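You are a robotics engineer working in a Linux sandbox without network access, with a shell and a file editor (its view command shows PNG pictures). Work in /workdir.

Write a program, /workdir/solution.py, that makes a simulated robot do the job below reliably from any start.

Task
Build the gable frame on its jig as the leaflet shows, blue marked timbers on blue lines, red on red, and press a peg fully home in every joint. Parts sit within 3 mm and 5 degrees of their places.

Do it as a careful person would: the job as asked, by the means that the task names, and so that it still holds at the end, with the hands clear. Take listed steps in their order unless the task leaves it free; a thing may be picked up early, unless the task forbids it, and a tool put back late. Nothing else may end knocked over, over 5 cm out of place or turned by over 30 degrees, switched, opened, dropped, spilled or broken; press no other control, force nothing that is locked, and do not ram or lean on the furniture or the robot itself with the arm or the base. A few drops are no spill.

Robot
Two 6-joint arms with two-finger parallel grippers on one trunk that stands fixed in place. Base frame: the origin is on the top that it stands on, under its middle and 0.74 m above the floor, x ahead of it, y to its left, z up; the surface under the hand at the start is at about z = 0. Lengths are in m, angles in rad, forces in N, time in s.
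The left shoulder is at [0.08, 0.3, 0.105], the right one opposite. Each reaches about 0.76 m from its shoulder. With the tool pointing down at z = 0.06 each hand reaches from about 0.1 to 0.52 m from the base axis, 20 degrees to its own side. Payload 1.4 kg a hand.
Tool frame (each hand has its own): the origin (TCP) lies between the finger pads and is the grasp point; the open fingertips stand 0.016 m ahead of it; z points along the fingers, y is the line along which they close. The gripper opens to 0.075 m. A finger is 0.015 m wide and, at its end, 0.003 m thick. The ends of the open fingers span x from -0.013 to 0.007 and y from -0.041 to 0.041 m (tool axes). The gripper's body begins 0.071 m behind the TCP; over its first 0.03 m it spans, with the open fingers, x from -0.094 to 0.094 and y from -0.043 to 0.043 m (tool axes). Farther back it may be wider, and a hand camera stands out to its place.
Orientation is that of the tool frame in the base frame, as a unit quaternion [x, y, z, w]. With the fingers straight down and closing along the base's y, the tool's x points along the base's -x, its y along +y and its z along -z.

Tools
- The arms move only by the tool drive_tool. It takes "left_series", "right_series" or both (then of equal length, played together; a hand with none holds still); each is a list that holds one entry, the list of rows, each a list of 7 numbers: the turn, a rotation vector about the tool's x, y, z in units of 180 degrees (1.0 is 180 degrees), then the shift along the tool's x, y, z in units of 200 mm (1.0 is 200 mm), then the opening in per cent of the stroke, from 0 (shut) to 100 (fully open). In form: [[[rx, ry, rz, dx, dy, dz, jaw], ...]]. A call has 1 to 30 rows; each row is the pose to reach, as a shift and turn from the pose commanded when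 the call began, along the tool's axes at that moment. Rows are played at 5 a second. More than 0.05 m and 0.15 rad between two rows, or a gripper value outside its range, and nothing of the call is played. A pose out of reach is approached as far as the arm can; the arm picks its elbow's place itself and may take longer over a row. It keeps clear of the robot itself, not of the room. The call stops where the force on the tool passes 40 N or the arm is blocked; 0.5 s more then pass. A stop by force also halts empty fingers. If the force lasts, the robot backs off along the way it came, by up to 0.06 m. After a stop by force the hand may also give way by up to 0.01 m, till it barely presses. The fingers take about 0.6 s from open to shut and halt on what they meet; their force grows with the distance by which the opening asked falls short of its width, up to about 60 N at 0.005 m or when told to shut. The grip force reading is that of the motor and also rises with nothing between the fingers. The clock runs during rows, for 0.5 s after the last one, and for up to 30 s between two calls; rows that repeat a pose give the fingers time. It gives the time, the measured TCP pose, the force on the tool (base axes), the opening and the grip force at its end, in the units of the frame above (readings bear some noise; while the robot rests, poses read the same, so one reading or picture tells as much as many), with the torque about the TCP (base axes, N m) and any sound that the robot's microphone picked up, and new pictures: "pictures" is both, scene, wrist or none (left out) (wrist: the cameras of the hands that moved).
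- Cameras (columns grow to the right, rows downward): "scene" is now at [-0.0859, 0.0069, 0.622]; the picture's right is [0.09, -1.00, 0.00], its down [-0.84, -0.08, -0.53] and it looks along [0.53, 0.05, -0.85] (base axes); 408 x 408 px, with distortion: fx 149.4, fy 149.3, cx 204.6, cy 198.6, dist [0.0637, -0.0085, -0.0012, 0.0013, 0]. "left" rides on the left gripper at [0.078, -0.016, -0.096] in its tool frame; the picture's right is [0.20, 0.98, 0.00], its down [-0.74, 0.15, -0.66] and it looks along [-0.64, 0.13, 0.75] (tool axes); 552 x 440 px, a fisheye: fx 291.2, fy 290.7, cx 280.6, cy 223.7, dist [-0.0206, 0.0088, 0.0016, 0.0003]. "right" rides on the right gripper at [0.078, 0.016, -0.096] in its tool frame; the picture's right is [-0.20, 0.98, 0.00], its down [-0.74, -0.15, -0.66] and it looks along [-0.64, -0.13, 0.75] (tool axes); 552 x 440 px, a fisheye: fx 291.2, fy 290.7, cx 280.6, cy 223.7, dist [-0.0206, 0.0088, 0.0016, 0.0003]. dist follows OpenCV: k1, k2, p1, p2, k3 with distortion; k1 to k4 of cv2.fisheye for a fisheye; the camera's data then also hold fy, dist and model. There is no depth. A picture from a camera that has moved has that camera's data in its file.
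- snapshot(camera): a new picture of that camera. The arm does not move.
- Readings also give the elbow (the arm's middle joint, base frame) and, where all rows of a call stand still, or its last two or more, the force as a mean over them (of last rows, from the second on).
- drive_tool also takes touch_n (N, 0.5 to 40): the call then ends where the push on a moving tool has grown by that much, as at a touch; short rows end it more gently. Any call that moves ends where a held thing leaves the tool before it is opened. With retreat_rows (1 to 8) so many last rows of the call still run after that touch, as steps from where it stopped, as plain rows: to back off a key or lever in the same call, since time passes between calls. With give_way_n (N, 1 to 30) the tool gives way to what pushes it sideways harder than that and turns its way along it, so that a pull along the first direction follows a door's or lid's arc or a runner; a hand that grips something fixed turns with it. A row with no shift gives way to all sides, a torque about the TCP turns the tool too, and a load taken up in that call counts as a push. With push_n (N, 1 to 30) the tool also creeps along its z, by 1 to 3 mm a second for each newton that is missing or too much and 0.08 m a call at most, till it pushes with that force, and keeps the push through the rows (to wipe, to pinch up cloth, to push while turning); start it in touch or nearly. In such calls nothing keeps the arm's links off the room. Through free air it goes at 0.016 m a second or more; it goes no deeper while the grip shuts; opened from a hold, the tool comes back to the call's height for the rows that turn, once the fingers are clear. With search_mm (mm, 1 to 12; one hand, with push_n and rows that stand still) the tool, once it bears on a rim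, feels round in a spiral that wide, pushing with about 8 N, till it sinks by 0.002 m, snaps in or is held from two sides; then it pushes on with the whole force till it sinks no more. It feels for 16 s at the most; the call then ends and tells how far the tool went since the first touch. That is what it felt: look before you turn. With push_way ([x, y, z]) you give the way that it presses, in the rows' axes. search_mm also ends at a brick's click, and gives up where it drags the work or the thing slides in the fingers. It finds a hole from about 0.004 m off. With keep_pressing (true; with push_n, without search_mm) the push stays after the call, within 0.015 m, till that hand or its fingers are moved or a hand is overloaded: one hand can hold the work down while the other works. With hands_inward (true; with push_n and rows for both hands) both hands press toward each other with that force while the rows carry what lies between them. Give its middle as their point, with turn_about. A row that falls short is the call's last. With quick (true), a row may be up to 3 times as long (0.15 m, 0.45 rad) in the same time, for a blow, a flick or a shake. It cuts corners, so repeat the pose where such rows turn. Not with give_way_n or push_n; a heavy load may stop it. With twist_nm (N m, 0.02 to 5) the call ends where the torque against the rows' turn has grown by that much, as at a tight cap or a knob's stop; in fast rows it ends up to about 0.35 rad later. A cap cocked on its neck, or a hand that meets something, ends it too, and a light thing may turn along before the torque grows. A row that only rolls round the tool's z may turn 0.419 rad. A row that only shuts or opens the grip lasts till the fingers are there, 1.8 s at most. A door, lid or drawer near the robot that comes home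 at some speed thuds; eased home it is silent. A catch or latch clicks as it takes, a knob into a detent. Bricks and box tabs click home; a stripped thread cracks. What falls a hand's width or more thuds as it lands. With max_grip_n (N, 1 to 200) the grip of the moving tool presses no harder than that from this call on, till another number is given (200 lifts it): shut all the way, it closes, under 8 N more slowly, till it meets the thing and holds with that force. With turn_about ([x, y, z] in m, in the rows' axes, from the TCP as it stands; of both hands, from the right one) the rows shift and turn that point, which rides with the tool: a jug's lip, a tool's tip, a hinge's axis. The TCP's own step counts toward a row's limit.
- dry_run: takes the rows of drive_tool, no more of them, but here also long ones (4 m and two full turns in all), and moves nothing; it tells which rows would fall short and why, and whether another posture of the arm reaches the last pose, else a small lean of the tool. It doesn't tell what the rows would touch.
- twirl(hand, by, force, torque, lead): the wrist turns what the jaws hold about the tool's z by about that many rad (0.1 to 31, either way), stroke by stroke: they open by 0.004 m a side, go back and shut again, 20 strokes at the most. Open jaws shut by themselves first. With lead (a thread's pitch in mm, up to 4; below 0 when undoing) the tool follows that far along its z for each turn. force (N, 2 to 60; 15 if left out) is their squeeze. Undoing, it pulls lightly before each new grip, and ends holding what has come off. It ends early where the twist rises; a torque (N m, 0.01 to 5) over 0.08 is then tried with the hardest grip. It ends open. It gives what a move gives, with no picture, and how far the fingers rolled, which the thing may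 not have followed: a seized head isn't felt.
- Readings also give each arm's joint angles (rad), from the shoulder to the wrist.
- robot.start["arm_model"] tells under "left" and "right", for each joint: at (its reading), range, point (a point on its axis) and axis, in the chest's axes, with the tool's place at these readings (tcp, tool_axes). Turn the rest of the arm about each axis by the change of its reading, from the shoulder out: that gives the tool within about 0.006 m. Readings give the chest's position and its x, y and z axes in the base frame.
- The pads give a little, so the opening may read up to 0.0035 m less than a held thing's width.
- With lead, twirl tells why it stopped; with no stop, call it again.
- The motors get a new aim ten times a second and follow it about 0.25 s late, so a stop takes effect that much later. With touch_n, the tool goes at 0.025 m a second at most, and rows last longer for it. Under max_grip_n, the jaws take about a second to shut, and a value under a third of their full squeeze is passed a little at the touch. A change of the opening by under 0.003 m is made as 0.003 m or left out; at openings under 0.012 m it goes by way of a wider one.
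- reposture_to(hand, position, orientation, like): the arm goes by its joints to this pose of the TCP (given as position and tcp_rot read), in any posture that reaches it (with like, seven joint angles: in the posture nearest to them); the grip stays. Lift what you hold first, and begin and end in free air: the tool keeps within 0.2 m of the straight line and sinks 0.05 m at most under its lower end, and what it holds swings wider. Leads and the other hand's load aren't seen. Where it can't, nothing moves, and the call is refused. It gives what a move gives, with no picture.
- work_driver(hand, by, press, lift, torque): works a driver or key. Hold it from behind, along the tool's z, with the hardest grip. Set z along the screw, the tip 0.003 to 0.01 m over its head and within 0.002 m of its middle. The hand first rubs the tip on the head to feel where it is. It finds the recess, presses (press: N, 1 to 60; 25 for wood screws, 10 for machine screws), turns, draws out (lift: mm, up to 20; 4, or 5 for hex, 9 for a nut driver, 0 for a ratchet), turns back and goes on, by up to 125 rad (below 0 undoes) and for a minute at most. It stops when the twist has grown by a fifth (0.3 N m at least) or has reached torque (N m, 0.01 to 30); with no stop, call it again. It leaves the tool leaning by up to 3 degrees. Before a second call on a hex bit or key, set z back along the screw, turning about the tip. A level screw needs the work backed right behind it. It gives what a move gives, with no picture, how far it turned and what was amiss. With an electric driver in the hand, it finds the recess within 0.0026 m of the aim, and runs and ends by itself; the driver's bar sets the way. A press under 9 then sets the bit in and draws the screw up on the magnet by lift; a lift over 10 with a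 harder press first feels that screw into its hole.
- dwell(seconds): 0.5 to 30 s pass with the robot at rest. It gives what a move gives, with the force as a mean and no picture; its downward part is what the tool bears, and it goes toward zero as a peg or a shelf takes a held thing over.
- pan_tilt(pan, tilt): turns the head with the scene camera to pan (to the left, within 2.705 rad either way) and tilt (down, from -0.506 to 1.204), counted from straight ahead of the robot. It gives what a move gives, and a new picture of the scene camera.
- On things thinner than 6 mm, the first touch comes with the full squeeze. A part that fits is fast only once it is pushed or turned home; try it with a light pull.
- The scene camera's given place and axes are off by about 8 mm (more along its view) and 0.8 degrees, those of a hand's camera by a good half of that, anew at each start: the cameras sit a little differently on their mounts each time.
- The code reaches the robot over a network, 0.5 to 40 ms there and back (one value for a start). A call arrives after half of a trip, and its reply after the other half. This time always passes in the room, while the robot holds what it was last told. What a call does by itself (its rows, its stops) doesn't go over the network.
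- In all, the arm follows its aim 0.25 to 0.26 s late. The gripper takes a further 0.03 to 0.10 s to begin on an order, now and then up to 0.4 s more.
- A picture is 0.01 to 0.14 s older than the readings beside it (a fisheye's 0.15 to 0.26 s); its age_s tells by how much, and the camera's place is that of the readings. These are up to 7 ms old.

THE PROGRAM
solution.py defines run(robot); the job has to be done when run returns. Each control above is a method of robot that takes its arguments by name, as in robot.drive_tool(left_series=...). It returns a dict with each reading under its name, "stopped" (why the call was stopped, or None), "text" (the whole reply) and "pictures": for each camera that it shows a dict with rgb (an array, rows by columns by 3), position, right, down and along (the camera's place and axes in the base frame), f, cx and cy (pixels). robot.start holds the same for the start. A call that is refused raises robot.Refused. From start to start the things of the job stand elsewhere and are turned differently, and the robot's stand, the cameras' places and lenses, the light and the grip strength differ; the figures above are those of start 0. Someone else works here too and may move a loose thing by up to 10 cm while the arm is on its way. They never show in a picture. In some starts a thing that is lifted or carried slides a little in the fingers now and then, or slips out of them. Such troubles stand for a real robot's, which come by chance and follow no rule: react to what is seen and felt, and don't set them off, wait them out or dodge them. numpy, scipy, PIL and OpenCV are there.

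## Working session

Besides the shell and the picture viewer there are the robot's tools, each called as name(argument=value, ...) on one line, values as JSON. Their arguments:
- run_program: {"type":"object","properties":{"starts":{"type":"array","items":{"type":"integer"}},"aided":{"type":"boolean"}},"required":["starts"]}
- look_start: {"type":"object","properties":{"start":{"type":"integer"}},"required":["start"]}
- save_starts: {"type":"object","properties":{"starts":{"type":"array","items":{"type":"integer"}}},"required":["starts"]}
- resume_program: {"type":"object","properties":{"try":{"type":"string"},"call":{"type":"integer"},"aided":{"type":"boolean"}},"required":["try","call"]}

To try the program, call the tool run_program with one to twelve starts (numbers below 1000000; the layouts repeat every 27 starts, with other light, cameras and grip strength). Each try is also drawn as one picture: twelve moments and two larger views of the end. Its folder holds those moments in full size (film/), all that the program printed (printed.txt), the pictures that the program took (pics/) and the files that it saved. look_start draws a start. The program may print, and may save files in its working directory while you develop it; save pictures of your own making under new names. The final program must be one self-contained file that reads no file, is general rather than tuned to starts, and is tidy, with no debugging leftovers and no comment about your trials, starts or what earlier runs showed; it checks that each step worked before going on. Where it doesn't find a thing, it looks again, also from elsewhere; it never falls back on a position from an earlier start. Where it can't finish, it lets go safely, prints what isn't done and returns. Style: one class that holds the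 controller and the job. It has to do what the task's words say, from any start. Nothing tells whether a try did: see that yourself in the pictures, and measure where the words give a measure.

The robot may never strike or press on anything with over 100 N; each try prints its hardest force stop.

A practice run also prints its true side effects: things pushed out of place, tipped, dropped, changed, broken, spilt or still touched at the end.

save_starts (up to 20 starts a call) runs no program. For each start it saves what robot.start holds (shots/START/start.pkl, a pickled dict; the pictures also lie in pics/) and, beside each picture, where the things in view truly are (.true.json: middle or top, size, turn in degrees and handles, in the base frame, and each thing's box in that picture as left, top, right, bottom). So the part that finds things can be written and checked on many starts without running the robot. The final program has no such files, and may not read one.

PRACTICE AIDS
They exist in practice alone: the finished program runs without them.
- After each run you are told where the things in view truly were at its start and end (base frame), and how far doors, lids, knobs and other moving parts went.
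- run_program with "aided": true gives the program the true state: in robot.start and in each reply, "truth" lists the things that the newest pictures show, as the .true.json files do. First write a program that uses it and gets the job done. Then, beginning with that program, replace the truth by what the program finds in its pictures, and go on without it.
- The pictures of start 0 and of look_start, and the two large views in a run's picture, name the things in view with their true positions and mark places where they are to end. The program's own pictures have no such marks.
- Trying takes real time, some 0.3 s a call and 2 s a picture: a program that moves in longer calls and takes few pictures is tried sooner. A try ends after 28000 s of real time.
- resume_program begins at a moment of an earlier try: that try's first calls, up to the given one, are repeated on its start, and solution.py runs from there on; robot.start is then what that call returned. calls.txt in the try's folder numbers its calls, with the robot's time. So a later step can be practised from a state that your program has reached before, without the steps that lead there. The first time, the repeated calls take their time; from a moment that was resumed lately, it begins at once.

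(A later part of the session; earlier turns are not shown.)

```bash
cd /workdir; cat src/i_pegs.py src/j_job.py
```

```text
    # ---- taking up pegs

    @staticmethod
    def peg_grips(width, styles=PLAIN_GRIPS):
        """Tool poses in a lying peg's frame for its shank, its head or its ends, what speaks against each,
        and which of them let the right hand pass it to the left one."""
        ends, shank = width == HEAD + SHANK, width == 2 * SHANK_RADIUS
        turn, clear, tilt, lean, skew, aside, across = (styles * [1, 1, 1, 1 - ends, 1 - shank, 1 - shank, 1]).T
        tools = (spin(Y, np.pi / 2) @ spin(Z, turn + skew + ends * np.pi / 2) @ spin(X, lean) @ spin(Y, tilt)
                 @ shift(MM + aside, across, -FINGERTIP))
        points = apply(tools, finger_points([width + PEG_ROOM]))
        depth = HEAD_RADIUS - clear - points[..., 0].max(1)
        beside, above = (np.where(points[..., 0] + depth[:, None] > -reach, points[..., 2], 1).min(1)
                         for reach in (HEAD_RADIUS + MM, 24 * MM))
        tools = shift(depth, 0, 3.5 * MM - beside if shank else (SHANK * ends - HEAD) / 2) @ tools
        off_centre, off_middle = np.abs(aside) + np.abs(skew) * width / 2, np.abs(across) + np.abs(skew) * 5 * MM
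        costs = (((6 * MM - depth) / (3 * MM))**2 + 2 * ends + (off_centre / (3 * MM))**2 + (off_middle / (2 * MM))**2
                 + (np.maximum(np.abs(tilt) - 0.6, 0) / 0.15)**2 + (lean / 0.15)**2 * (1 - ends))
        sound = ((lean == 0) | (clear < MM)) & (np.abs(lean) < 0.27) & (depth > -2 * MM)
        sound &= (off_centre < 7 * MM) & (off_middle < 5 * MM)
        q = np.nan_to_num(inverse("right", MEETING @ tools))
        handy = shank & (beside - above < 2.6 * MM) & (slack(q) > 0.1) & (np.abs(q[:, 4]) < HANDOVER_BEND)
        return tools, np.where(sound, costs, np.inf), handy

    @staticmethod
    def head_grip(tilt):
        """The pose in the tool frame of a peg that is held by its head, with the tip tilted toward the camera."""
        return shift(-1.5 * MM, 0, FINGERTIP) @ spin(Y, tilt) @ shift(z=5 * MM + 7 * MM * np.abs(np.sin(tilt)))

    def plan_head_grip(self, arm, poses, reliefs, tilts=HEAD_TILTS):
        """For each pose of a standing peg and each tilt, the least cost of holding its head, and the turn for that."""
        turns = np.arange(0, 2 * np.pi, 0.1)
        tools = poses[:, None, None] @ spin(Z, turns) @ inv(self.head_grip(np.array(tilts)))[:, None]
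        bend, roll = np.moveaxis(np.nan_to_num(self.joints(arm, tools)[..., 4:]), -1, 0)
        costs = self.costs(arm, tools, [2 * HEAD_RADIUS + PEG_ROOM], reliefs) + 4 * bend**2 + roll**2 / 2
        return costs.min(-1) + (np.array(tilts) / 0.4)**2, turns[costs.argmin(-1)]

    def plan_side_grip(self, arm, peg, width, reliefs, thorough):
        """The best of the plain grips of this width on a lying peg, or the best that a search finds."""
        styles, scale = PLAIN_GRIPS, GRIP_SPREAD
        if thorough:
            styles = np.repeat(styles[styles[:, 1] < MM], 30, 0)
            styles = np.vstack([PLAIN_GRIPS, styles + scale * self.rng.normal(size=styles.shape)])
        for _ in range(5 if thorough else 1):
            tools, costs, handy = self.peg_grips(width, styles)
            handy &= arm is self.right
            costs += self.costs(arm, peg.pose @ tools, [width, width + PEG_ROOM], reliefs) + 5 * ~handy
            order, scale = np.argsort(costs)[:12], 0.6 * scale
            styles = offspring(styles[order], 20, scale, self.rng)
        return Plan(costs[order[0]], peg, arm, tools[order[0]], width, handy[order[0]])

    def plan_peg(self, peg, reliefs, thorough=False):
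        """The best grip on a peg, with the tool's pose in the peg's frame; a handy grip leads on to a joint."""
        plans = []
        for arm in (self.right, self.left):
            if standing(peg):
                homes = np.array([self.home(joint) for joint in ([peg.joint] if peg.joint else self.open_joints())])
                costs, turns = self.plan_head_grip(arm, np.r_[peg.pose[None], homes], reliefs)
                total = costs[0] + costs[1:].min(0)
                tool = spin(Z, turns[0, total.argmin()]) @ inv(self.head_grip(HEAD_TILTS[total.argmin()]))
                plans.append(Plan(total.min() - 20, peg, arm, tool, 2 * HEAD_RADIUS, True))
            elif norm(place(peg.pose) - arm_base(arm.hand)) < REACH:
                plans += [self.plan_side_grip(arm, peg, width, reliefs, thorough)
                          for width in (2 * SHANK_RADIUS, 2 * HEAD_RADIUS, HEAD + SHANK)]
        return min(plans, key=lambda plan: plan.cost, default=Plan(np.inf, peg))

    def improve(self, plan):
        """Looks harder for a way to get at a lying peg whose plain grips are awkward."""
        peg, reliefs = plan.thing, self.widened(plan.thing)
        if plan.cost > PLAIN and not standing(peg):
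            plan = self.plan_peg(peg, reliefs, thorough=True)
            plan = self.or_push(plan, reliefs, lambda pose: self.plan_peg(new_peg(pose, 1), reliefs).cost)
        return self.feasible(plan)

    def close_in(self, arm, peg, tool, opening):
        """Brings the fingers close over a peg; gives the view from there and the peg as that shows it."""
        planned = peg.pose
        view = self.reach_for(arm, planned @ tool)
        self.review(view)
        self.lose(peg, place(planned))
        seen = self.detect_pegs([view], place(planned))
        same = [new for new in seen if norm(spine(new.pose) - spine(planned)).max() < 7 * MM]
        if not same:
            raise Trouble("a peg has moved")
        peg, arm.opening = same[0], opening
        fingers = apply(peg.pose @ tool, finger_points([opening - 2 * MM]))
        if (height(self.relief(self.things()), fingers) > fingers[:, 2] + 4 * MM).sum() > 2:
            self.pegs, self.stirred = self.pegs + [peg], None
            raise Trouble("a peg lies closer to something than it seemed")
        view = self.steer(arm, view, shift(z=0.018) @ peg.pose @ tool, pace=0.008, look=True)
        if not standing(peg):
            peg.pose = fit_peg(view, peg.pose, spread([0.003, 0.003, 0.05], [MM, MM, 0.1 * MM])).pose
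        return view, peg

    def pick_peg(self, plan):
        arm = plan.arm
        view, peg = self.close_in(arm, plan.thing, plan.tool, plan.width + PEG_ROOM)
        tool = shift(z=0 if standing(peg) else -1.5 * MM) @ peg.pose @ plan.tool
        self.descend(arm, view, tool, 0.005)
        self.grasp(arm, peg, inv(tool) @ peg.pose, plan.width)
        self.lift(arm)
        print('   picked', self.robot.n, round(float(peg.score), 2), arm.width)

    def relocate(self, plan):
        """Brings a peg to a better place."""
        if plan.way is None:
            self.pick_peg(plan)
            self.lay_handy(plan.arm)
        else:
            self.push(plan)

    def lay_handy(self, arm):
        """Lays the held peg down where the right hand gets a good grip on its shank."""
        reliefs, (tools, costs, handy) = self.widened(arm.held), self.peg_grips(2 * SHANK_RADIUS)
        poses = self.free_spots(arm.held, reliefs, spin(Y, np.pi / 2))
        total = self.costs(arm, poses @ inv(arm.grip), [arm.width + PEG_ROOM], reliefs)
        total += 3 * norm(place(poses) - place(self.tool(arm)))
        grips = tools[np.argsort(costs + 99 * ~handy)[:3]]
        total += self.costs(self.right, poses[:, None] @ grips, [2 * SHANK_RADIUS + PEG_ROOM], reliefs).min(1)
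        if np.isinf(total.min()):
            raise Trouble("there is no handy place for a peg")
        self.lay_down(arm, poses[total.argmin()])

    def arm_error(self, view):
        """Where the jig and the frame show the tool to be, in the frame of the tool as it is reckoned."""
        with contextlib.suppress(Trouble):
            self.localise(view)
        return inv(self.tool(view.arm)) @ self.view_tool(view)

    def hand_over(self, tilt):
        """The left hand takes the head of the peg that the right one holds out; the right camera measures that grip."""
        left, right, grip = self.left, self.right, self.head_grip(tilt)
        across = unit(np.cross(right.grip[:3, 2], [0, 0, 1]))
        right.grip[:3, :2] = np.c_[np.cross(across, right.grip[:3, 2]), across]
        right_error = self.arm_error(self.travel(right, MEETING @ inv(right.grip), look=True))
        self.check_hold(right)
        left.opening, tool = 0.026, self.tool(right) @ right_error @ right.grip @ spin(Z, np.pi / 2) @ inv(grip)
        self.travel(left, tool @ shift(z=-APPROACH))
        view = self.move(left, tool @ shift(z=-0.02), pace=0.008, look=True)
        left_error = self.arm_error(view)
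        self.steer(left, view, tool, pace=0.006)
        if self.shut(left, 2 * HEAD_RADIUS):
            left.held, left.grip, right.held = right.held, grip, None
            view, tool = self.set_opening(right, 0.04, look=True), self.tool(left) @ left_error
            view.pose = self.tool(right) @ right_error @ self.mount(right)
            view.free = hide(view, view.free, [apply(tool, solid) for solid in gripper_solids(left.width)], 1)
            cov = spread([0.01, 0.02, 0.01], [2 * MM, 0.1 * MM, 2.5 * MM], tool)
            fit = fit_peg(view, tool @ grip, cov, SHANK_OUTLINE)
            print('   across', self.robot.n, fit.count, round(fit.share, 2), (place(inv(tool @ grip) @ fit.pose) * 1e3).round(1))
            if fit.share > 0.55:
                left.grip = inv(tool) @ fit.pose
        else:
            self.set_opening(left, 0.03)
        self.move(left, self.tool(left, left.want) @ shift(z=-APPROACH), pace=0.012)
        if left.held is None:
            raise Trouble("the left hand missed a peg")

    # ---- driving pegs home

    def open_joints(self):
        return [joint for joint in JOINTS if joint not in [peg.joint for peg in self.pegs]]

    def home(self, joint):
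        """The pose of a peg that is home in a joint."""
        return shift(*self.hole(joint[1], joint[0])) @ DOWN

    def measure_peg(self, view, doubt):
        """Measures how a peg that is held by the head sits in the fingers, save for its distance from the camera."""
        arm, tool = view.arm, self.view_tool(view)
        axes = tool.copy()
        axes[:3, 2] = unit(tip_of(tool @ arm.grip) - place(view.pose))
        axes[:3, 0] = unit(np.cross(axes[:3, 1], axes[:3, 2]))
        fit = fit_peg(view, tool @ arm.grip, spread([0.003] * 3, [doubt, doubt / 2, 0.01 * MM], axes), SHANK_OUTLINE)
        if fit.share > 0.7:
            arm.grip = inv(tool) @ fit.pose
        print('    measured', fit.count, round(fit.share, 2), (tip_of(arm.grip) * 1e3).round(1))

    def peg_error(self, view, doubt=0):
        """Adds to the view the held peg's tip, how far that is off its hole, and how high over its home.

        With a doubt (m), the peg is first measured in the fingers."""
        self.check_hold(view.arm)
        if doubt:
            self.measure_peg(view, doubt)
        view.tip = tip_of(self.view_tool(self.localise(view)) @ view.arm.grip)
        miss = view.tip - tip_of(self.home(view.arm.held.joint))
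        view.off, view.high = norm(miss[:2]), miss[2]
        print('    ', self.robot.n, (miss * 1e3).round(1))
        return view

    def slide_on_ray(self, view, way, length):
        """Corrects the held peg's distance from the camera, so that its tip goes so far this way."""
        ray = unit(view.tip - place(view.pose))
        view.arm.grip = shift(*length / (ray @ way) * ray @ self.view_tool(view)[:3, :3]) @ view.arm.grip

    def enter_hole(self, arm, turn):
        """Steers the held peg's tip into its hole.

        Where it lands on the rim, that tells its distance from the camera and how it drifts on the way down."""
        def goal(high):
            return shift(z=high) @ self.home(arm.held.joint) @ spin(Z, turn) @ inv(arm.grip)

        self.park(self.other(arm))
        view, offset = self.travel(arm, goal(SHANK + 0.02), look=True), np.zeros(3)
        for attempt in range(9):
            self.peg_error(view, 1.5 * MM)
            for _ in range(4 if attempt else 3):
                view = self.steer(arm, view, goal(SHANK + (5 if attempt else 6) * MM), pace=0.006, look=True)
                if self.peg_error(view, 0.4 * MM).off < MM:
                    break
            self.steer(arm, view, shift(*offset) @ goal(SHANK - 9 * MM), pace=0.004)
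            self.bear(arm, tip_of(arm.grip), 16)
            view = self.peg_error(self.ease(arm, look=True))
            hidden = sample(view.oak, project(view, view.tip + np.outer((1, 2, 3), [0, 0, MM]))).max() < 0.5
            print('    tip', sample(view.oak, project(view, view.tip + np.outer((1, 2, 3), [0, 0, MM]))))
            if hidden and view.high < SHANK - 2 * MM and view.off < 5 * MM:
                way = unit((view.tip - place(view.pose)) * (1, 1, 0))
                self.slide_on_ray(view, way, (place(goal(0) @ arm.grip) - view.tip) @ way)
                print('   entered', attempt, (tip_of(arm.grip) * 1e3).round(1))
                return
            self.slide_on_ray(view, np.eye(3)[Z], 0.75 * np.clip(SHANK - view.high, -5 * MM, 5 * MM))
            miss = (tip_of(self.view_tool(view) @ arm.grip) - place(self.home(arm.held.joint))) * (1, 1, 0)
            offset = np.clip(offset - 0.4 * miss, -2.5 * MM, 2.5 * MM)
            view = self.move(arm, shift(z=0.016) @ self.tool(arm), pace=0.008, look=True)
        raise Trouble("a peg does not find its hole")

    def press_peg(self, arm):
        """Presses the held peg home, works the timbers into line where it sticks, lets go and looks how it sits."""
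        peg, tip = arm.held, tip_of(arm.grip)
        for attempt in range(3):
            with contextlib.suppress(Trouble):  # the robot ends a press that is too much for its joints
                self.bear(arm, tip, 26)
                if attempt or peg.presses:
                    self.wiggle(arm, tip, np.diag([0.03, 0.03, 0]), 2, 26)
                    self.bear(arm, tip, 34)
            view = self.peg_error(self.ease(arm, look=True))
            if view.high < 3 * MM or attempt == 2:
                break
            toward = np.clip(self.hole(*peg.joint[:2]) - view.tip, -4 * MM, 4 * MM)[:2]
            self.wiggle(arm, tip, np.diag([0.05, 0.05, 0]), 3.5 + 0.7 * (attempt + peg.presses), 4, toward)
        print('  clearance', -apply(inv(arm.grip), finger_points([0]))[:, 2].max() * 1e3)
        peg.presses += 1
        self.check_peg(self.leave_peg(arm, look=True), peg)

    def leave_peg(self, arm, **options):
        """Lets go of a peg that stands in its joint."""
        peg = arm.held
        view = self.let_go(arm, 2 * HEAD_RADIUS + PEG_ROOM, **options)
        peg.pose = self.home(peg.joint)
        self.pegs.append(peg)
        return view

    def check_peg(self, view, peg):
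        """Measures how far a peg stands out of its joint and notes whether it is home; an unclear one is not."""
        self.localise(view)
        home = self.home(peg.joint)
        ray = place(home) - place(view.pose)
        cov = spread([0.005] * 3, [0.2 * MM, MM, 5 * MM], spin(Z, np.arctan2(ray[1], ray[0])))
        fit = fit_peg(view, shift(z=4 * MM) @ home, cov, HEAD_OUTLINE)
        oak = sample(view.oak, project(view, spine(home)[:5])).mean()
        print('  checked', self.robot.n, fit.count, round(fit.share, 2), oak.round(2), ((place(fit.pose) - place(home)) * 1e3).round(1))
        if oak < 0.3 and fit.share < 0.6:
            self.lose(peg, place(home))
            raise Trouble("a peg is not in its joint")
        peg.pose = fit.pose if fit.share >= 0.6 else shift(z=4 * MM) @ home
        peg.seated = peg.pose[2, 3] - home[2, 3] < (1.2 + 0.4 * peg.presses) * MM or peg.presses > 5

    def press_again(self, arm, peg, tool):
        """Takes another look at a peg that stands in its joint and, if it is not home, presses it by the head."""
        view = self.reach_for(arm, peg.pose @ tool)
        self.check_peg(view, peg)
        if peg.seated:
            return
        arm.opening = 2 * HEAD_RADIUS + PEG_ROOM
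        for lift in (0.02, 0, 0, 0):
            view = self.localise(self.steer(arm, view, shift(z=lift) @ peg.pose @ tool, pace=0.006, look=True))
            print('    regrip', self.robot.n, ((place(self.view_tool(view)) - place(peg.pose @ tool)) * 1e3).round(1))
            if norm(place(self.view_tool(view)) - place(peg.pose @ tool)) < 1.8 * MM:
                break
        self.grasp(arm, peg, inv(self.view_tool(view)) @ peg.pose, 2 * HEAD_RADIUS)
        self.press_peg(arm)

    def load_peg(self, plan):
        """Gets a peg into a hand by its head and chooses its joint; gives that arm and its turn about the peg."""
        stood = standing(plan.thing)
        self.pick_peg(plan)
        if stood:
            arm, joints, tilts = plan.arm, self.open_joints(), [np.arcsin(plan.arm.grip[0, 2])]
        else:
            arm, joints, tilts = self.left, self.open_joints()[:1], HEAD_TILTS
        homes = np.array([self.home(joint) for joint in joints])
        costs, turns = self.plan_head_grip(arm, homes, self.widened(None), tilts)
        joint, tilt = np.unravel_index(costs.argmin(), costs.shape)
        print('   joint', joints[joint], tilts[tilt], costs.min().round(1), 'nominal', tip_of(self.head_grip(tilts[tilt])) * 1e3)
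        if arm.held is None:
            self.hand_over(tilts[tilt])
        arm.held.joint = joints[joint]
        return arm, turns[joint, tilt]

    def place_peg(self):
        """Brings one more peg home, the easiest first."""
        done = len(self.seated_pegs())
        for _ in range(12):
            self.look_round()
            for passes in (1, 2):
                if len(self.pegs) == done:
                    self.take_stock(passes)
            plans = [self.plan_peg(peg, self.widened(peg)) for peg in self.pegs if not peg.seated]
            if not plans:
                raise Trouble("no more pegs are to be seen")
            plan = min(plans, key=lambda plan: min(plan.cost, 100) + 100 * max(CLEARLY - plan.thing.score, 0))
            plan = self.improve(plan)
            print('peg', self.robot.n, round(plan.cost, 1), plan.arm.hand, round(plan.width, 3), plan.handy, place(plan.thing.pose) * 1e3, inv(plan.tool)[:3, 2], plan.way)
            if plan.thing.joint:
                self.press_again(plan.arm, plan.thing, plan.tool)
            elif plan.handy:
                arm, turn = self.load_peg(plan)
                self.enter_hole(arm, turn)
                self.press_peg(arm)
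            else:
                self.relocate(plan)
            if len(self.seated_pegs()) > done:
                return
        raise Trouble("a peg does not get home")

    # ---- the whole job

    def build(self):
        """Does the job in the leaflet's order, ends with the hands clear, and tells what is not done."""
        try:
            for arm in self.arms:
                self.persist(self.calibrate, arm, tries=3)
            self.persist(self.take_stock, tries=3)
            dump(self, 'survey.pkl')
            for timber in self.timbers.values():
                self.persist(self.fit_timber, timber)
                dump(self, f't{sum(t.seated for t in self.timbers.values()) - 1}.pkl')
            while len(self.seated_pegs()) < len(JOINTS):
                self.persist(self.place_peg)
                dump(self, f'p{len(self.seated_pegs()) - 1}.pkl')
            self.persist(self.inspect, tries=3)
        except Trouble as trouble:
            print(f"Stopped: {trouble}.")
        finally:
            self.stand_clear()
            self.report()

    def inspect(self):
        """Looks over the finished frame; a timber that is not seen in its seat counts as not seated."""
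        unseen = set(self.timbers)
        for view in self.survey(self.left, np.array([place(t.pose) for t in self.timbers.values()]), 8, passes=4):
            with contextlib.suppress(Trouble):
                unseen -= {name for name, fit in self.localise(view).fits.items() if fit.count > 8 and fit.share > 0.7}
            print('inspect', self.robot.n, unseen)
            if not unseen:
                return
        for name in unseen:
            self.timbers[name].seated = False

    def stand_clear(self):
        """Lays down whatever the hands still hold and takes them away from the frame."""
        with contextlib.suppress(Trouble):
            self.persist(self.recover, tries=3)
        for arm in self.arms:
            with contextlib.suppress(Trouble):
                self.persist(self.park, arm, tries=2)

    def report(self):
        pegged = [peg.joint for peg in self.seated_pegs() if peg.pose[2, 3] < self.home(peg.joint)[2, 3] + 3 * MM]
        undone = [f"the {name} is not in its seat" for name, timber in self.timbers.items() if not timber.seated]
        undone += [f"no peg is home in the joint of {lower} and {upper}" for lower, upper, at in JOINTS
                   if (lower, upper, at) not in pegged]
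        print("Not done: " + "; ".join(undone) + "." if undone else "The frame is built and every peg is home.")


def run(robot):
    GableBuilder(robot).build()
```

```bash
cd /workdir; cat src/d_control.py src/e_motion.py
```

```text
# -------------------------------------------------------------------------------- controller

DRAG = np.array([4, 12, 11, 7, 7, 6]) * MM  # how far each joint trails its aim (rad)
BACKLASH = 2 * MM  # how far a link trails its motor (rad)
JOINT_NOISE = 1.5 * MM  # what the calibration leaves unexplained in a joint (rad)
# Prior spread of an arm's calibration: joint offsets, sag per N m, camera mount, and the arm's stand.
ARM_PRIOR = np.r_[0.02, 0.02, 0.02, 0.05, 0.03, 0.05, np.full(6, 0.003),
                  np.repeat([0.006, 0.003], 3), 0.008, 0.012, 0.005, 0.005, 0.003, 0.002]
JIG_PRIOR = np.array([0.025, 0.02, 0.05])
# Where the tool stands for the calibration: x, y toward the arm's own side and z over the jig, roll and lean.
CALIBRATION_POSES = [(0.0, 0.04, 0.15, 0.0, 0.0), (0.02, 0.12, 0.08, 0.8, 0.25), (-0.04, 0.08, 0.1, 1.7, 0.0),
                     (-0.06, -0.08, 0.08, 0.7, -0.3), (0.02, -0.1, 0.1, -0.3, 0.0), (0.11, 0.03, 0.07, -0.9, 0.2),
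                     (0.02, 0.08, 0.12, -1.7, -0.2), (-0.06, 0.13, 0.07, -0.8, 0.0)]
APPROACH = 0.05  # how high over a thing the straight way down to it begins
TIMBER_OPENING, SEAT_OPENING = 0.034, 0.027  # of the fingers, to pick a timber and to leave it in its seat
TIPPING = 1.12  # how far a timber is rolled before it is let fall onto its next face
PEG_ROOM = 0.012  # how much wider than a peg the fingers open to pick it
HEAD_TILTS = (0.26, 0.4, 0.55, 0.7)  # of the tool against a peg that it holds by the head
HANDOVER = np.array([0.55, 0.22, 2.02, 0.98, 0.81, 1.51])  # the right arm's joints as it holds out a peg
HANDOVER_BEND = 1.17  # bent farther than this, its wrist would hang over the frame and come near its singular pose
MEETING = forward("right", HANDOVER) @ shift(7 * MM, 0, 10 * MM) @ spin(Y, -np.pi / 2)  # that peg's pose
# Styles of gripping a lying peg: turn, clearance under the fingers, tilt, lean, skew, and shift aside and across.
PLAIN_GRIPS = grid((0, np.pi), (0.5 * MM, 3 * MM), np.linspace(-0.6, 0.6, 9), (0, -0.2, 0.2), [0], [0], [0]).T
GRIP_SPREAD = np.array([0, 0, 0.12, 0.08, 0.22, 2.5 * MM, 1.7 * MM])
REACH = 0.68  # how far from its base an arm gets at things on the table
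TRAVEL_FLOOR = 0.055  # nothing on the table or the jig reaches this high
WRIST_FLOOR = 0.115  # how low the wrist may go over the table and the frame
PLAIN, AWKWARD = 8, 20  # costs of a grip from which odd grips are considered, and pushes too
CLEARLY, FAINTLY = 0.75, 0.6  # scores from which a peg is taken to be there, and to be worth a closer look

# A way to get at a thing, with the tool's pose in the thing's frame. A peg is gripped with a width, and a handy grip
# leads on to a joint; a timber may have a stop on the way to its seat; a push has a way.
Plan = namedtuple("Plan", "cost thing arm tool width handy stop way", defaults=(None, None, 0, False, None, None))


class Trouble(Exception):
    """A step did not go as planned."""


class GableBuilder:
    """Holds the controller of both arms and does the job with it."""

    def __init__(self, robot):
        self.robot = robot
        self.reply = robot.start
        self.rng = np.random.default_rng(0)
        self.timbers = {name: timber_model(name) for name in TIMBERS}
        self.block, self.pegs, self.failed_grips = block_model(), [], []
        self.lines = jig_lines(list(self.timbers.values()))
        self.arms = [self.new_arm(hand, 3 + len(ARM_PRIOR) * i) for i, hand in enumerate(SIDE)]
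        self.left, self.right = self.arms
        self.guess = np.r_[spot_jig(robot.start["pictures"]["scene"]), 0 * ARM_PRIOR, 0 * ARM_PRIOR]
        self.prior = np.diag(np.r_[JIG_PRIOR, ARM_PRIOR, ARM_PRIOR]**2)
        self.calibration, self.calibration_cov = self.guess.copy(), self.prior
        self.sightings, self.stirred = [], None
        self.leaflet, self.leaflet_margin = shift(0.22, -0.01, -BOARD_TOP), 0.025  # its foot in the jig's frame

    def new_arm(self, hand, first):
        tool = self.read_pose(hand)
        q, picture = inverse(hand, tool), self.reply["pictures"][hand]
        return SimpleNamespace(hand=hand, q=q, want=q, aim=q, way=np.zeros(6), synced=False, opening=STROKE,
                               width=STROKE, held=None, grip=None, unknowns=slice(first, first + len(ARM_PRIOR)),
                               lens=picture, mount=inv(tool) @ camera_pose(picture), board_tints=[])

    def read_pose(self, hand):
        pose = shift(*self.reply[hand + "_position"])
        pose[:3, :3] = Rotation.from_quat(self.reply[hand + "_tcp_rot"]).as_matrix()
        return pose

    # ---- the calibrated model

    @property
    def jig(self):
        return shift(*self.calibration[:2], BOARD_TOP) @ spin(Z, self.calibration[2])

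    def bias(self, arm, q):
        """True joint angles less the read ones."""
        offsets, sag, _, _ = np.split(self.calibration[arm.unknowns], 4)
        return offsets + sag * gravity_torque(arm.hand, q)

    def stand(self, arm):
        """How the whole arm stands off its nominal pose."""
        return motion(self.calibration[arm.unknowns][18:], arm_base(arm.hand))

    def joints(self, arm, tool):
        """The joint readings at which the tool truly has this pose."""
        q = inverse(arm.hand, inv(self.stand(arm)) @ tool)
        return q - self.bias(arm, q - self.calibration[arm.unknowns][:6])

    def link_angles(self, arm):
        return arm.q + BACKLASH * np.clip((arm.q - arm.aim) / DRAG, -1, 1)

    def tool(self, arm, q=None):
        """The tool's true pose, now or at these joint readings."""
        q = self.link_angles(arm) if q is None else q
        return self.stand(arm) @ forward(arm.hand, q + self.bias(arm, q))

    def mount(self, arm):
        """The camera's true pose in the tool frame."""
        return motion(self.calibration[arm.unknowns][12:18], place(arm.mount)) @ arm.mount

    def camera_model(self, arm, q):
        """The camera's pose, its slope against the calibration, and its noise, relative to the jig."""
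        tool = self.tool(arm, q)
        camera = tool @ self.mount(arm)
        joints = jacobian(arm.hand, q + self.bias(arm, q), place(camera))
        slope = np.zeros((6, len(self.calibration)))
        stand = np.eye(6)
        stand[3:, :3] = np.cross(np.eye(3), place(camera) - arm_base(arm.hand)).T
        slope[:, arm.unknowns] = np.c_[joints, joints * gravity_torque(arm.hand, q),
                                       np.kron(np.eye(2), tool[:3, :3]), stand]
        slope[3:5, :2] = -np.eye(2)
        slope[:, 2] = -np.r_[0, 0, 1, np.cross([0, 0, 1], place(camera) - place(self.jig))]
        return camera, slope, JOINT_NOISE**2 * joints @ joints.T + spread([5e-4] * 3, [2e-4] * 3)

    def refit(self):
        """Fits the jig's pose and both arms' errors to all sightings of the jig."""
        for _ in range(4):
            information = inv(self.prior)
            pull = information @ (self.guess - self.calibration)
            for arm, q, seen, cov in self.sightings:
                camera, slope, noise = self.camera_model(arm, q)
                miss, weight = twist_between(camera, self.jig @ seen), inv(cov + noise)
                information += slope.T @ weight @ slope
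                pull += slope.T @ weight @ miss
            self.calibration_cov = inv(information)
            self.calibration = self.calibration + self.calibration_cov @ pull

    # ---- seeing

    def make_view(self, arm, picture):
        """A picture with the camera's pose, the doubt in that pose, and the pixels that the gripper leaves free."""
        pose, slope, noise = self.camera_model(arm, self.link_angles(arm))
        view = SimpleNamespace(picture=picture, pose=pose, arm=arm, keys=None,
                               cov=slope @ self.calibration_cov @ slope.T + noise)
        view.free = self.free_pixels(view, self.view_tool(view), arm.width)
        view.oak = oak_map(picture["rgb"], np.percentile(arm.board_tints, 60, 0)) if arm.board_tints else None
        return view

    @staticmethod
    def free_pixels(view, tool, opening):
        rows, columns = np.indices(view.picture["rgb"].shape[:2])
        inside = np.hypot(columns - view.picture["cx"], rows - view.picture["cy"]) < 295
        return hide(view, np.pad(inside[6:-6, 6:-6], 6).astype(np.uint8),
                    [apply(tool, solid) for solid in gripper_solids(opening)])

    def view_tool(self, view):
        return view.pose @ inv(self.mount(view.arm))

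    def sight_jig(self, view):
        """Adds a view of the bare jig to the calibration; tells whether the jig was seen."""
        lines = moved(self.jig, self.lines)
        if len(self.sightings) < 3 or np.trace(view.cov[:3, :3]) > 0.008**2:
            view.pose = inv(search_lines(view, lines, view.cov, self.rng)) @ view.pose
        fit = fit_edges(view, lines, view.free, place(view.pose), spread([0.02] * 3, [0.005] * 3), (6, 4, 2.5, 2.5))
        view.pose = inv(fit.motion) @ view.pose
        if fit.count < 80 or fit.share < 0.6:
            return False
        self.sightings.append((view.arm, self.link_angles(view.arm), inv(self.jig) @ view.pose, fit.cov))
        self.refit()
        bare = apply(self.jig, np.c_[self.rng.uniform(BOARD[0], BOARD[2], (300, 2)), np.zeros(300)])
        bare = bare[visible(view, bare) & (steepness(place(view.pose), bare) > 0.7)]
        view.arm.board_tints += list(tints(sample(blur(np.float32(view.picture["rgb"]), 1), project(view, bare))))
        return True

    # ---- what is in the way

    def hull(self, arm, opening=None):
        """Points on the gripper, its camera and what it holds, in the tool frame."""
        parts = [solid[::3] for solid in gripper_solids(arm.opening if opening is None else opening)]
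        parts += [] if arm.held is None else [solid[::2] for solid in solids(arm.held, arm.grip)]
        return np.vstack(parts + [place(arm.mount) + 0.015 * np.r_[np.eye(3), -np.eye(3)]])

    def under_floor(self, arm, q=None):
        """How far the hull hangs below the height at which it may travel, now or at these joint readings."""
        return TRAVEL_FLOOR - apply(self.tool(arm, q), self.hull(arm))[:, 2].min()

    def room(self, points):
        """Least distance of each set of points from the leaflet and the robot's body."""
        _, across, ahead = np.moveaxis(apply(inv(self.sheet(self.leaflet)), points), -1, 0)
        leaflet = np.maximum.reduce([ahead, np.abs(across) - LEAFLET[2, 1], points[..., 2] - 0.265])
        return np.minimum(leaflet.min(-1) - self.leaflet_margin, body_gap(points))

    def sheet(self, foot):
        """The frame of the leaflet's leaning face."""
        return self.jig @ foot @ spin(Y, -LEAFLET_SLOPE)

    def relief(self, things):
        """Heights in whole millimetres of the jig, its pins and these things."""
        ring = rim(0, 8)[:, :3] * PIN_RADIUS / HOLE_RADIUS
        prisms = [apply(self.jig, np.c_[BOARD, np.zeros(4)])]
        prisms += [apply(self.jig, ring + (*pin, PIN_HEIGHT)) for pin in PINS]
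        prisms += [prism for thing in things if thing.pose is not None for prism in solids(thing, thing.pose)]
        relief = np.zeros((1600, 1000), np.uint8)
        for prism in sorted(prisms, key=lambda points: points[:, 2].max()):
            cv2.fillConvexPoly(relief, cv2.convexHull(cell(prism)), round(prism[:, 2].max() / MM))
        return relief

    @property
    def woodwork(self):
        return [*self.timbers.values(), self.block]

    def things(self, but=None):
        return [thing for thing in self.woodwork + self.pegs if thing is not but]

    def reachable(self, arm, tools, hull, margin=0.05):
        """Whether the arm reaches these tool poses with room round the hull."""
        return (slack(self.joints(arm, tools)) > margin) & (self.room(apply(tools, hull)) > 5 * MM)

    # ---- moving

    def take(self, reply):
        self.reply = reply
        for arm in self.arms:
            arm.q, arm.width = inverse(arm.hand, self.read_pose(arm.hand)), reply[arm.hand + "_grip_width"]

    def resync(self, arm):
        """Commands the pose that the arm has, so that its commanded pose is known again."""
        q = np.clip(arm.q, LOWER + 0.01, UPPER - 0.01)
        pose = forward(arm.hand, q)
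        with contextlib.suppress(self.robot.Refused):  # after a stop, the commanded pose is near enough to it
            self.take(self.robot.reposture_to(hand=arm.hand, position=place(pose).tolist(),
                                              orientation=Rotation.from_matrix(pose[:3, :3]).as_quat().tolist()))
        arm.want, arm.aim, arm.way, arm.synced = q, q, np.zeros(6), True

    def drive(self, arm, aims, hold=0, look=False, **options):
        """Plays joint aims as rows of the tool; with look it gives the view at the end."""
        rows = [arm.aim]
        for aim in np.clip(aims, LOWER + 0.003, UPPER - 0.003):
            step = twist_between(*forward(arm.hand, np.array([rows[-1], aim])))
            count = int(max(norm(step[:3]) / 0.14, norm(step[3:]) / 0.045)) + 1
            rows += list(np.linspace(rows[-1], aim, count + 1)[1:])
        rows = np.array(rows[1:] + rows[-1:] * (hold + look))
        for first in range(0, len(rows), 30):
            part = rows[first:first + 30]
            steps = inv(forward(arm.hand, arm.aim)) @ forward(arm.hand, part)
            series = np.c_[Rotation.from_matrix(steps[:, :3, :3]).as_rotvec() / np.pi, place(steps) / 0.2,
                           np.full(len(part), 100 * arm.opening / STROKE)]
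            pictures = "wrist" if look and first + 30 >= len(rows) else "none"
            self.take(self.robot.drive_tool(**{arm.hand + "_series": [series.tolist()]}, pictures=pictures, **options))
            arm.aim = part[-1]
            arm.synced = not self.reply["stopped"] and "out of reach" not in self.reply["text"]
            missing = norm(place(forward(arm.hand, arm.q)) - place(forward(arm.hand, arm.want)))
            if self.reply["stopped"] or not arm.synced and missing > 0.012:
                raise Trouble(f"the {arm.hand} arm stopped short ({self.reply['stopped'] or 'out of reach'})")
        return self.make_view(arm, self.reply["pictures"][arm.hand]) if look else None

    def follow(self, arm, path, push=None, **options):
        """Leads the joints along a path; each aim runs ahead by what friction holds the joint back.

        A push is a point of the tool and the force with which it is to bear down by the end of the path."""
        aims = []
        for row, q in enumerate(path, 1):
            arm.way = np.where(np.abs(q - arm.want) > 2e-4, np.sign(q - arm.want), arm.way)
            arm.want = q
            aims.append(q + DRAG * arm.way)
            if push:
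                aims[-1] += strain(arm.hand, q, push[0], [0, 0, -push[1] * min(1.5 * row / len(path), 1)])
        return self.drive(arm, aims, **options)

    def wiggle(self, arm, point, rocking, sideways, down, toward=(0, 0), **options):
        """Bears down on a point of the tool while a sideways force circles, and rocks with the leading side low.

        Rocking maps a level axis to the turn about it; toward shifts the middle of the circles."""
        self.ready(arm)
        rows, tool = np.arange(1, 30), shift(*toward) @ self.tool(arm, arm.q)
        ways = spin(Z, rows * np.pi / 3)[:, :3, 0] * np.sin(rows * np.pi / 29)[:, None]**0.6
        turns = motion(np.c_[np.cross([0, 0, 1], ways) @ rocking, 0 * ways], apply(tool, point[None])[0])
        aims = self.joints(arm, turns @ tool) + strain(arm.hand, arm.q, point, sideways * ways - (0, 0, down))
        arm.want, arm.way = arm.q, np.zeros(6)
        return self.drive(arm, np.where(np.isnan(aims), arm.q, aims), **options)

    def bear(self, arm, point, force):
        """Bears straight down with a point of the tool."""
        self.ready(arm)
        arm.want, arm.way = arm.q, np.zeros(6)
        self.drive(arm, np.linspace(arm.aim, arm.q + strain(arm.hand, arm.q, point, [0, 0, -force]), 5)[1:], hold=2)

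    def ready(self, arm):
        if not arm.synced:
            self.resync(arm)

    def move(self, arm, tool, pace=0.02, **options):
        """Takes the tool to a pose in a straight line, by at most pace a row."""
        self.ready(arm)
        start = self.tool(arm, arm.want)
        twist = twist_between(start, tool)
        shares = eased(max(norm(twist[3:]), norm(twist[:3]) / 3) / pace)
        path = self.joints(arm, motion(shares[:, None] * twist, place(start)) @ start)
        if slack(path).min() < -0.03:
            raise Trouble(f"the {arm.hand} arm does not reach there")
        return self.follow(arm, path, **options)

    def steer(self, arm, view, tool, **options):
        """Takes the tool to a pose from where the view shows it."""
        return self.correct(arm, tool @ inv(self.view_tool(view)) @ self.tool(arm), **options)

    def descend(self, arm, view, tool, pace):
        """Steers the tool down to a pose, and once more if the readings show it at another height."""
        goal = tool @ inv(self.view_tool(view)) @ self.tool(arm)
        self.correct(arm, goal, pace=pace)
        print('    descended', ((place(self.tool(arm)) - place(goal)) * 1e3).round(1))
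        if abs(self.tool(arm)[2, 3] - goal[2, 3]) > 3 * MM:
            self.correct(arm, goal, pace=pace)
            print('    again', ((place(self.tool(arm)) - place(goal)) * 1e3).round(1))

    def correct(self, arm, tool, **options):
        """Takes the tool to a pose from where the readings put it; a joint that goes on its way keeps its lag."""
        self.ready(arm)
        q, goal = self.link_angles(arm), self.joints(arm, tool)
        arm.want = np.where((goal - q) * arm.way < -MM, q, arm.want)
        if slack(goal) < -0.03:
            raise Trouble(f"the {arm.hand} arm does not reach there")
        return self.move(arm, self.tool(arm, goal + arm.want - q), **options)

    def ease(self, arm, **options):
        """Lets the arm rest where it is, without pushing on anything."""
        self.ready(arm)
        start, arm.want, arm.way = arm.aim, arm.q, np.zeros(6)
        return self.drive(arm, np.linspace(start, arm.q, 4)[1:], **options)

    def rise(self, arm, height, **options):
        """Lifts the tool as straight up as the joints' limits allow."""
        self.ready(arm)
        path = [arm.want]
        for step in np.diff(eased(height / 0.015), prepend=0) * height:
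            q = path[-1]
            slope = jacobian(arm.hand, q, place(forward(arm.hand, q))) * np.repeat([0.1, 1], 3)[:, None]
            stiffness = 1e-5 + 1e-6 / np.maximum(np.minimum(q - LOWER, UPPER - q) - 0.01, 1e-3)**3
            path.append(q + np.linalg.solve(slope.T @ slope + np.diag(stiffness), slope[5] * step))
        return self.follow(arm, path[1:], **options)

    def route(self, arm, goal, hull):
        """A path of the joints that keeps the hull clear: the flattest arc that will do, or else some detour."""
        arcs = sorted(itertools.product((0, 0.06, 0.15, 0.3, 0.5), (0, 0.15, 0.4), (0, -1, 1)),
                      key=lambda arc: arc[0] + arc[1] + 0.2 * abs(arc[2]))
        arcs = [([0, -back - fold, 1.4 * fold, 0.6 * back, 0, 0], late) for back, fold, late in arcs]
        bows = self.rng.normal(size=(400, 6)) * np.linspace(0.15, 0.5, 400)[:, None]
        detours = zip(bows, itertools.cycle((0, -1, 1)))
        shares, routes = np.linspace(0, 1, 61)[:, None], []
        for ways, allowed in ((arcs, 0.012), (detours, 0.018)):
            for bow, late in ways:
                line = arm.want + (shares + late * (shares**2 - shares) * [-1, 0, 0, 0, 1, 1]) * (goal - arm.want)
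                path = line + np.sin(np.pi * shares)**0.7 * bow
                path = np.clip(path, np.minimum(LOWER + 0.03, line), np.maximum(UPPER - 0.03, line))
                points = apply(self.tool(arm, path), hull)
                gaps = np.c_[points[..., 2].min(1) - TRAVEL_FLOOR, self.room(points) - 0.02]
                routes.append(((np.minimum(gaps[[0, -1]].min(0), 0) - gaps).max(), path))
                if routes[-1][0] < MM:
                    break
            shortfall, path = min(routes, key=lambda route: route[0])
            if shortfall < allowed:
                return path
            print('    detour', self.robot.n, shortfall)
        raise Trouble(f"the {arm.hand} arm finds no free way")

    def travel(self, arm, tool, look=False):
        """Takes the tool to a pose by the joints, in an arc over everything on the table.

        The view is taken in a call of its own, since the arm may be late at the end of a long way."""
        self.ready(arm)
        hull, goal = self.hull(arm), self.joints(arm, tool)
        if slack(goal) < 0:
            raise Trouble(f"the {arm.hand} arm does not reach there")
        if self.under_floor(arm, arm.want) > 0.01:
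            self.rise(arm, self.under_floor(arm, arm.want))
        path = self.route(arm, goal, hull)
        tools = self.tool(arm, path)
        steps = twist_between(tools[:-1], tools[1:])
        sizes = [norm(steps[:, :3]) / 0.125, norm(steps[:, 3:]) / 0.04, np.abs(np.diff(path, axis=0)).max(1) / 0.15]
        rows = np.r_[0, np.cumsum(np.max(sizes, 0) + 1e-6)]
        marks = eased(rows[-1]) * rows[-1]
        self.follow(arm, np.transpose([np.interp(marks, rows, angles) for angles in path.T]))
        return self.look(arm) if look else None

    def look(self, arm):
        self.ready(arm)
        return self.drive(arm, [arm.aim], look=True)

    def set_opening(self, arm, opening, **options):
        self.ready(arm)
        arm.opening = float(np.clip(opening, 0, STROKE))
        return self.drive(arm, [arm.aim], hold=3, **options)

    def park(self, arm):
        """Takes an arm out of the other one's way."""
        spot = arm_base(arm.hand) + (0.27, 0.09 * SIDE[arm.hand], 0.02)
        if norm(place(self.tool(arm)) - spot) > 0.03:
            self.travel(arm, upright(arm.hand, spot, 0.15))

    def other(self, arm):
        return self.right if arm is self.left else self.left

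    # ---- calibration

    def calibrate(self, arm):
        """Looks at the jig's lines from varied postures until the arm's errors are known."""
        self.park(self.other(arm))
        side, seen = SIDE[arm.hand], 0
        for x, y, z, roll, lean in CALIBRATION_POSES + CALIBRATION_POSES[::-1]:
            spot = apply(self.jig, np.array([[x, side * y - 0.04 * (side < 0), z]]))[0]
            tools = upright(arm.hand, spot, np.arange(0, 1, 0.1), side * roll, side * lean)
            tools = tools[self.reachable(arm, tools, self.hull(arm), 0.1)]
            if len(tools):
                seen += self.sight_jig(self.travel(arm, tools[0], look=True))
            if seen == len(CALIBRATION_POSES):
                return
        if seen < 4:
            raise Trouble(f"the {arm.hand} camera does not find the jig")
```

```bash
cd /workdir; cat dev/lib.py dev/hook.py; sed -n 1,400p runs/043_start46/log.txt | tail -90 | cut -c1-200
```

```text
import pickle, sys, json, glob, os, time
open('/workdir/tmp/all.py','w').write(''.join(open(f).read() for f in sorted(glob.glob('/workdir/src/*.py'))));exec(compile(open('/workdir/tmp/all.py').read(),'/workdir/tmp/all.py','exec'))
np.set_printoptions(precision=3,suppress=True,linewidth=170)
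def oldpics(run,tag=None):
    L=pickle.load(open(f'/workdir/runs/{run}/log.pkl','rb'));out=[];last=None
    for t,res,c in L:
        if 'clock' in res: last=res
        if res.get('pictures') and (tag is None or t==tag):
            for cam,p in res['pictures'].items(): p['cam']=cam;p['res']=last;p['cmd']=c;p['tag']=t;out.append(p)
    return out
def tile(ims,cols,out='/workdir/tmp/a.png',sc=1):
    h=max(m.shape[0] for m in ims);w=max(m.shape[1] for m in ims)
    W=np.zeros((h*((len(ims)+cols-1)//cols),w*cols,3),np.uint8)
    for i,m in enumerate(ims): W[(i//cols)*h:(i//cols)*h+m.shape[0],(i%cols)*w:(i%cols)*w+m.shape[1]]=m if m.ndim==3 else m[...,None]
    if sc!=1: W=cv2.resize(W,None,fx=sc,fy=sc,interpolation=cv2.INTER_CUBIC if sc>1 else cv2.INTER_AREA)
    cv2.imwrite(out,W[...,::-1])
def bright(m,g=1.4): return np.clip(m.astype(float)*g,0,255).astype(np.uint8)
def overlay(view,sets,sc=2,g=1.3):
    im=cv2.resize(bright(view.picture['rgb'],g),None,fx=sc,fy=sc,interpolation=cv2.INTER_CUBIC)
    for P,col in sets:
        for u in project(view,P[:,:3]):
            if abs(u).max()<2000: cv2.circle(im,tuple(np.round(((u+.5)*sc-.5)*16).astype(int).tolist()),14,col,-1,cv2.LINE_AA,4)
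    return im
def truth(s):
    seen={}
    for c in ['scene','left','right']:
        for t in json.load(open(f'/workdir/shots/{s}/pics/000_{c}.true.json'))['things']:
            seen[(t['name'],tuple(t['centre']))]=t
    return list(seen.values())
def readpose(res,h):
    T=shift(*res[h+'_position']);T[:3,:3]=Rotation.from_quat(res[h+'_tcp_rot']).as_matrix();return T
def offline(run):
    s=int(run.split('start')[1]); st=pickle.load(open(f'/workdir/shots/{s}/start.pkl','rb'))
    return GableBuilder(SimpleNamespace(start=st))
def oldview(g,p):
    h=p['cam'];arm=g.left if h=='left' else g.right
    arm.q=inverse(h,readpose(p['res'],h));T=shift(*p['cmd'][h][0]);T[:3,:3]=p['cmd'][h][1];arm.aim=inverse(h,T);arm.width=p['res'][h+'_grip_width']
    return g.make_view(arm,p)
def tname(n): return n.replace(' marked','')
GR={}
def state(run,name):
    g=GableBuilder.__new__(GableBuilder);g.__dict__.update(pickle.load(open(f'/workdir/runs/{run}/{name}','rb')))
    for n,t in g.timbers.items():
        for k,x in timber_model(n).__dict__.items():
            if k not in('pose','seated','last_seen','rolled_about') or k not in t.__dict__: t.__dict__[k]=x
    g.__dict__.setdefault('leaflet',shift(0.22,-0.01,-BOARD_TOP));g.__dict__.setdefault('leaflet_margin',0.025);g.__dict__.setdefault('block',block_model());g.__dict__.setdefault('failed_grips',[]);g.__dict__.setdefault('pegs',[]);g.__dict__.setdefault('stirred',None);g.lines=jig_lines(list(g.timbers.values()))
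    return g
def views(run,g,who=None,lo=0,hi=9999):
    out=[]
    for f in sorted(glob.glob(f'/workdir/runs/{run}/v/*.pkl')):
        if not lo<=int(f[-8:-4])<=hi: continue
        d=pickle.load(open(f,'rb'))
        if who and who not in d['who']: continue
        d['picture']['rgb']=cv2.imdecode(d.pop('png'),1);v=SimpleNamespace(**d);v.keys=None;v.arm=g.left if v.hand=='left' else g.right
        v.free=g.free_pixels(v,g.view_tool(v),v.width);v.oak=oak_map(v.picture['rgb'],np.percentile(v.arm.board_tints,60,0)) if getattr(v.arm,'board_tints',None) else None;out.append(v)
    return out


# ======== DEV HOOK ========
import pickle, time, os, traceback
np.set_printoptions(precision=3,suppress=True,linewidth=200)
class Tap:
    def __init__(s,r): s.r=r; s.start=r.start; s.Refused=r.Refused; s.n=0; s.calls=[]
    def __getattr__(s,k):
        f=getattr(s.r,k)
        def call(**a):
            res=f(**a); s.n+=1
            if res.get('stopped') or 'out of reach' in res['text'] or 'short' in res['text']: print('   !',s.n,k,res.get('stopped'),[l[:200] for l in res['text'].split('\n') if 'reach' in l or 'short' in l])
            for l in res['text'].split('\n'):
                if 'sound' in l.lower() or 'microphone' in l.lower(): print('   ~',s.n,l[:150])
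            return res
        return call
def dump(g,name):
    st={k:v for k,v in g.__dict__.items() if k not in('robot','reply')}
    pickle.dump(st,open(name,'wb'))
def hooked(robot,state=None):
    os.makedirs('v',exist_ok=True); cv2.setNumThreads(0)
    if state:
        s=int(os.getcwd().split('start')[1].split('_')[0]); state=state.format(s)
        g=GableBuilder(SimpleNamespace(start=pickle.load(open(f'/workdir/shots/{s}/start.pkl','rb'))))
        st=pickle.load(open('/workdir/runs/'+state,'rb'))
        for new,old in zip(g.arms,st['arms']):
            for k,x in new.__dict__.items(): old.__dict__.setdefault(k,x)
        fresh=g.timbers
        for n,t in st['timbers'].items():
            for k,x in fresh[n].__dict__.items():
                if k not in('pose','seated','last_seen','rolled_about') or k not in t.__dict__: t.__dict__[k]=x
        for p in st['pegs']: p.__dict__.setdefault('joint',None); p.__dict__.setdefault('presses',0)
        st.pop('lines'); st.pop('grips',0); g.__dict__.update(st); g.robot=Tap(robot); g.reply=robot.start
    else: g=GableBuilder(Tap(robot))
    mk=g.make_view
    def make_view(arm,picture):
        v=mk(arm,picture); g.last_view=None
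        d=dict(hand=arm.hand,pose=v.pose.copy(),cov=v.cov,q=arm.q,aim=arm.aim,width=arm.width,n=g.robot.n,who=[f.name for f in traceback.extract_stack()[-7:-1]],
               picture={k:x for k,x in picture.items() if k!='rgb'},png=cv2.imencode('.png',picture['rgb'])[1],held=getattr(arm.held,'name',None),grip=arm.grip,truth=g.reply.get('truth'))
        pickle.dump(d,open(f'v/{g.robot.n:04d}.pkl','wb')); return v
    g.__class__.make_view0=g.__class__.make_view
    object.__setattr__(g,'make_view',make_view)
    return g
_dump=dump
def dump(g,name):
    st={k:v for k,v in g.__dict__.items() if k not in('robot','reply','make_view','grips')}
    pickle.dump(st,open(name,'wb')); print('saved',name,'at call',g.robot.n,'clock',g.reply['clock'],'cpu',round(time.process_time()))
import builtins, io
LOG=[]; realprint=builtins.print
def print(*a,**k):
    b=io.StringIO(); realprint(*a,file=b,**k); LOG.append(b.getvalue()); open('log.txt','a').write(b.getvalue())
  checked 582 16 0.76 0.86 [0.1 0.2 1.9]
peg 582 -17.8 right 0.013 True [362.029 -19.163  33.905] [0.257 0.    0.966] None
  checked 585 21 1.0 0.7 [ 0.  -0.1  0.6]
saved p8.pkl at call 585 clock 1288.8 cpu 182
peg 585 9.7 right 0.035 False [ 307.553 -260.159    6.5  ] [ 0.13  -0.992  0.005] None
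    descended [-0.   1.6  0.9]
   picked 591 0.68 0.034
peg 597 0.7 right 0.008 True [ 303.973 -240.85     6.5  ] [-1.  0.  0.] None
    descended [-1.   0.5  0.9]
   picked 603 0.98 0.0067
   joint ('tie beam', 'blue post', (0, 105)) 0.26 1.0 nominal [ 5.133  0.    40.932]
   across 610 10 0.91 [-1.5 -0.   0.2]
    measured 10 0.91 [ 3.9 -0.7 41.6]
     614 [-1.4 -0.7 39.6]
    measured 9 0.82 [ 3.8 -0.7 41.6]
     615 [-0.9 -0.5 23.1]
    measured 10 0.91 [ 3.8 -0.7 41.5]
     616 [-1.6  0.3 22.6]
    measured 8 0.8 [ 3.7 -0.7 41.5]
     617 [-0.6  1.4 25.6]
     620 [-1.1  1.4 18.7]
    tip [1. 1. 1.]
    measured 11 1.0 [ 4.  -0.7 41.4]
     621 [-2.6  2.  36.4]
    measured 9 0.82 [ 4.  -0.7 41.4]
     622 [-1.5  0.6 22.9]
    measured 10 0.91 [ 4.  -0.7 41.3]
     623 [ 0.9 -0.5 23. ]
    measured 9 0.9 [ 3.8 -0.7 41.3]
     624 [-1.3 -0.8 22.2]
    measured 9 0.9 [ 3.8 -0.7 41.2]
     625 [ 2.5  0.1 26.6]
     628 [-0.4  0.1  7.2]
    tip [0.011 0.025 0.   ]
   entered 1 [ 3.5 -0.6 41.7]
     630 [ 0.7 -0.1 -0.7]
  clearance 5.22801088475229
  checked 633 18 0.86 0.8 [0.  0.3 0.5]
saved p9.pkl at call 633 clock 1390.3 cpu 195
peg 633 11.8 right 0.008 True [ 411.142 -352.235    6.5  ] [-0.995 -0.    -0.1  ] None
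    descended [0.1 1.2 1.5]
   picked 640 0.93 0.0066
   joint ('blue rafter', 'red rafter', (150, 0)) 0.4 1.7 nominal [ 8.908  0.    40.616]
   ! 647 drive_tool stopped in row 1 (left hand): the held thing left the tool; the commanded pose is now the measured one []
TROUBLE the right arm stopped short (stopped in row 1 (left hand): the held thing left the tool; the commanded pose is now the measured one) 647
saved trouble647.pkl at call 647 clock 1423.8 cpu 199
peg 656 6.8 right 0.013 False [115.305 -24.5     6.5  ] [0.865 0.008 0.501] None
    descended [1.2 2.4 0.8]
   picked 663 0.86 0.0112
peg 669 0.7 right 0.008 True [ 183.337 -136.581    6.5  ] [-1.  0.  0.] None
    descended [0.5 0.8 1.5]
   picked 675 0.95 0.0066
   joint ('blue rafter', 'red rafter', (150, 0)) 0.4 1.7 nominal [ 8.908  0.    40.616]
   across 682 11 1.0 [ 0.3 -0.  -0.6]
    measured 11 1.0 [ 8.8 -0.1 39.9]
     686 [ 3.  -5.8 52.6]
    measured 11 1.0 [ 8.9 -0.1 39.9]
     687 [ 3.9 -2.1 37.6]
    measured 11 1.0 [ 8.9 -0.1 40. ]
     688 [ 1.4  0.3 30.1]
    measured 10 0.91 [ 8.9 -0.1 39.9]
     689 [-1.4 -1.7 22.7]
     692 [ 0.1 -3.4 22.6]
    tip [1. 1. 1.]
    measured 11 1.0 [ 7.   0.4 43.6]
     693 [ 7.6 -9.7 50.7]
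    measured 11 1.0 [ 7.1  0.4 43.7]
     694 [ 3.9 -5.1 34.5]
    measured 10 0.91 [ 7.1  0.4 43.6]
     695 [-0.4 -0.8 24.9]
     698 [ 0.4 -3.  22.6]
    tip [0.979 0.883 0.914]
    measured 11 1.0 [ 5.2  0.9 47.3]
     699 [ 6.7 -7.8 49.4]
    measured 11 1.0 [ 5.3  0.9 47.3]
     700 [ 2.7 -3.7 33.8]
    measured 11 1.0 [ 5.3  0.9 47.3]
     701 [ 2.1 -1.2 28.2]
    measured 9 0.82 [ 5.4  0.9 47.4]
     702 [-3.7  1.6 22.7]
    measured 11 1.0 [ 5.4  0.9 47.4]
     703 [ 9.7 -4.3 36.5]
     706 [-10.8   1.8  14.1]
    tip [1. 1. 1.]
    measured 11 1.0 [ 7.9  0.4 42.6]
     707 [-10.3  -2.   48.6]
    measured 11 1.0 [ 7.8  0.4 42.6]
     708 [ 2.8 -5.1 37.3]
    measured 11 1.0 [ 7.7  0.4 42.5]
     709 [ 0.6 -1.5 23.8]
```

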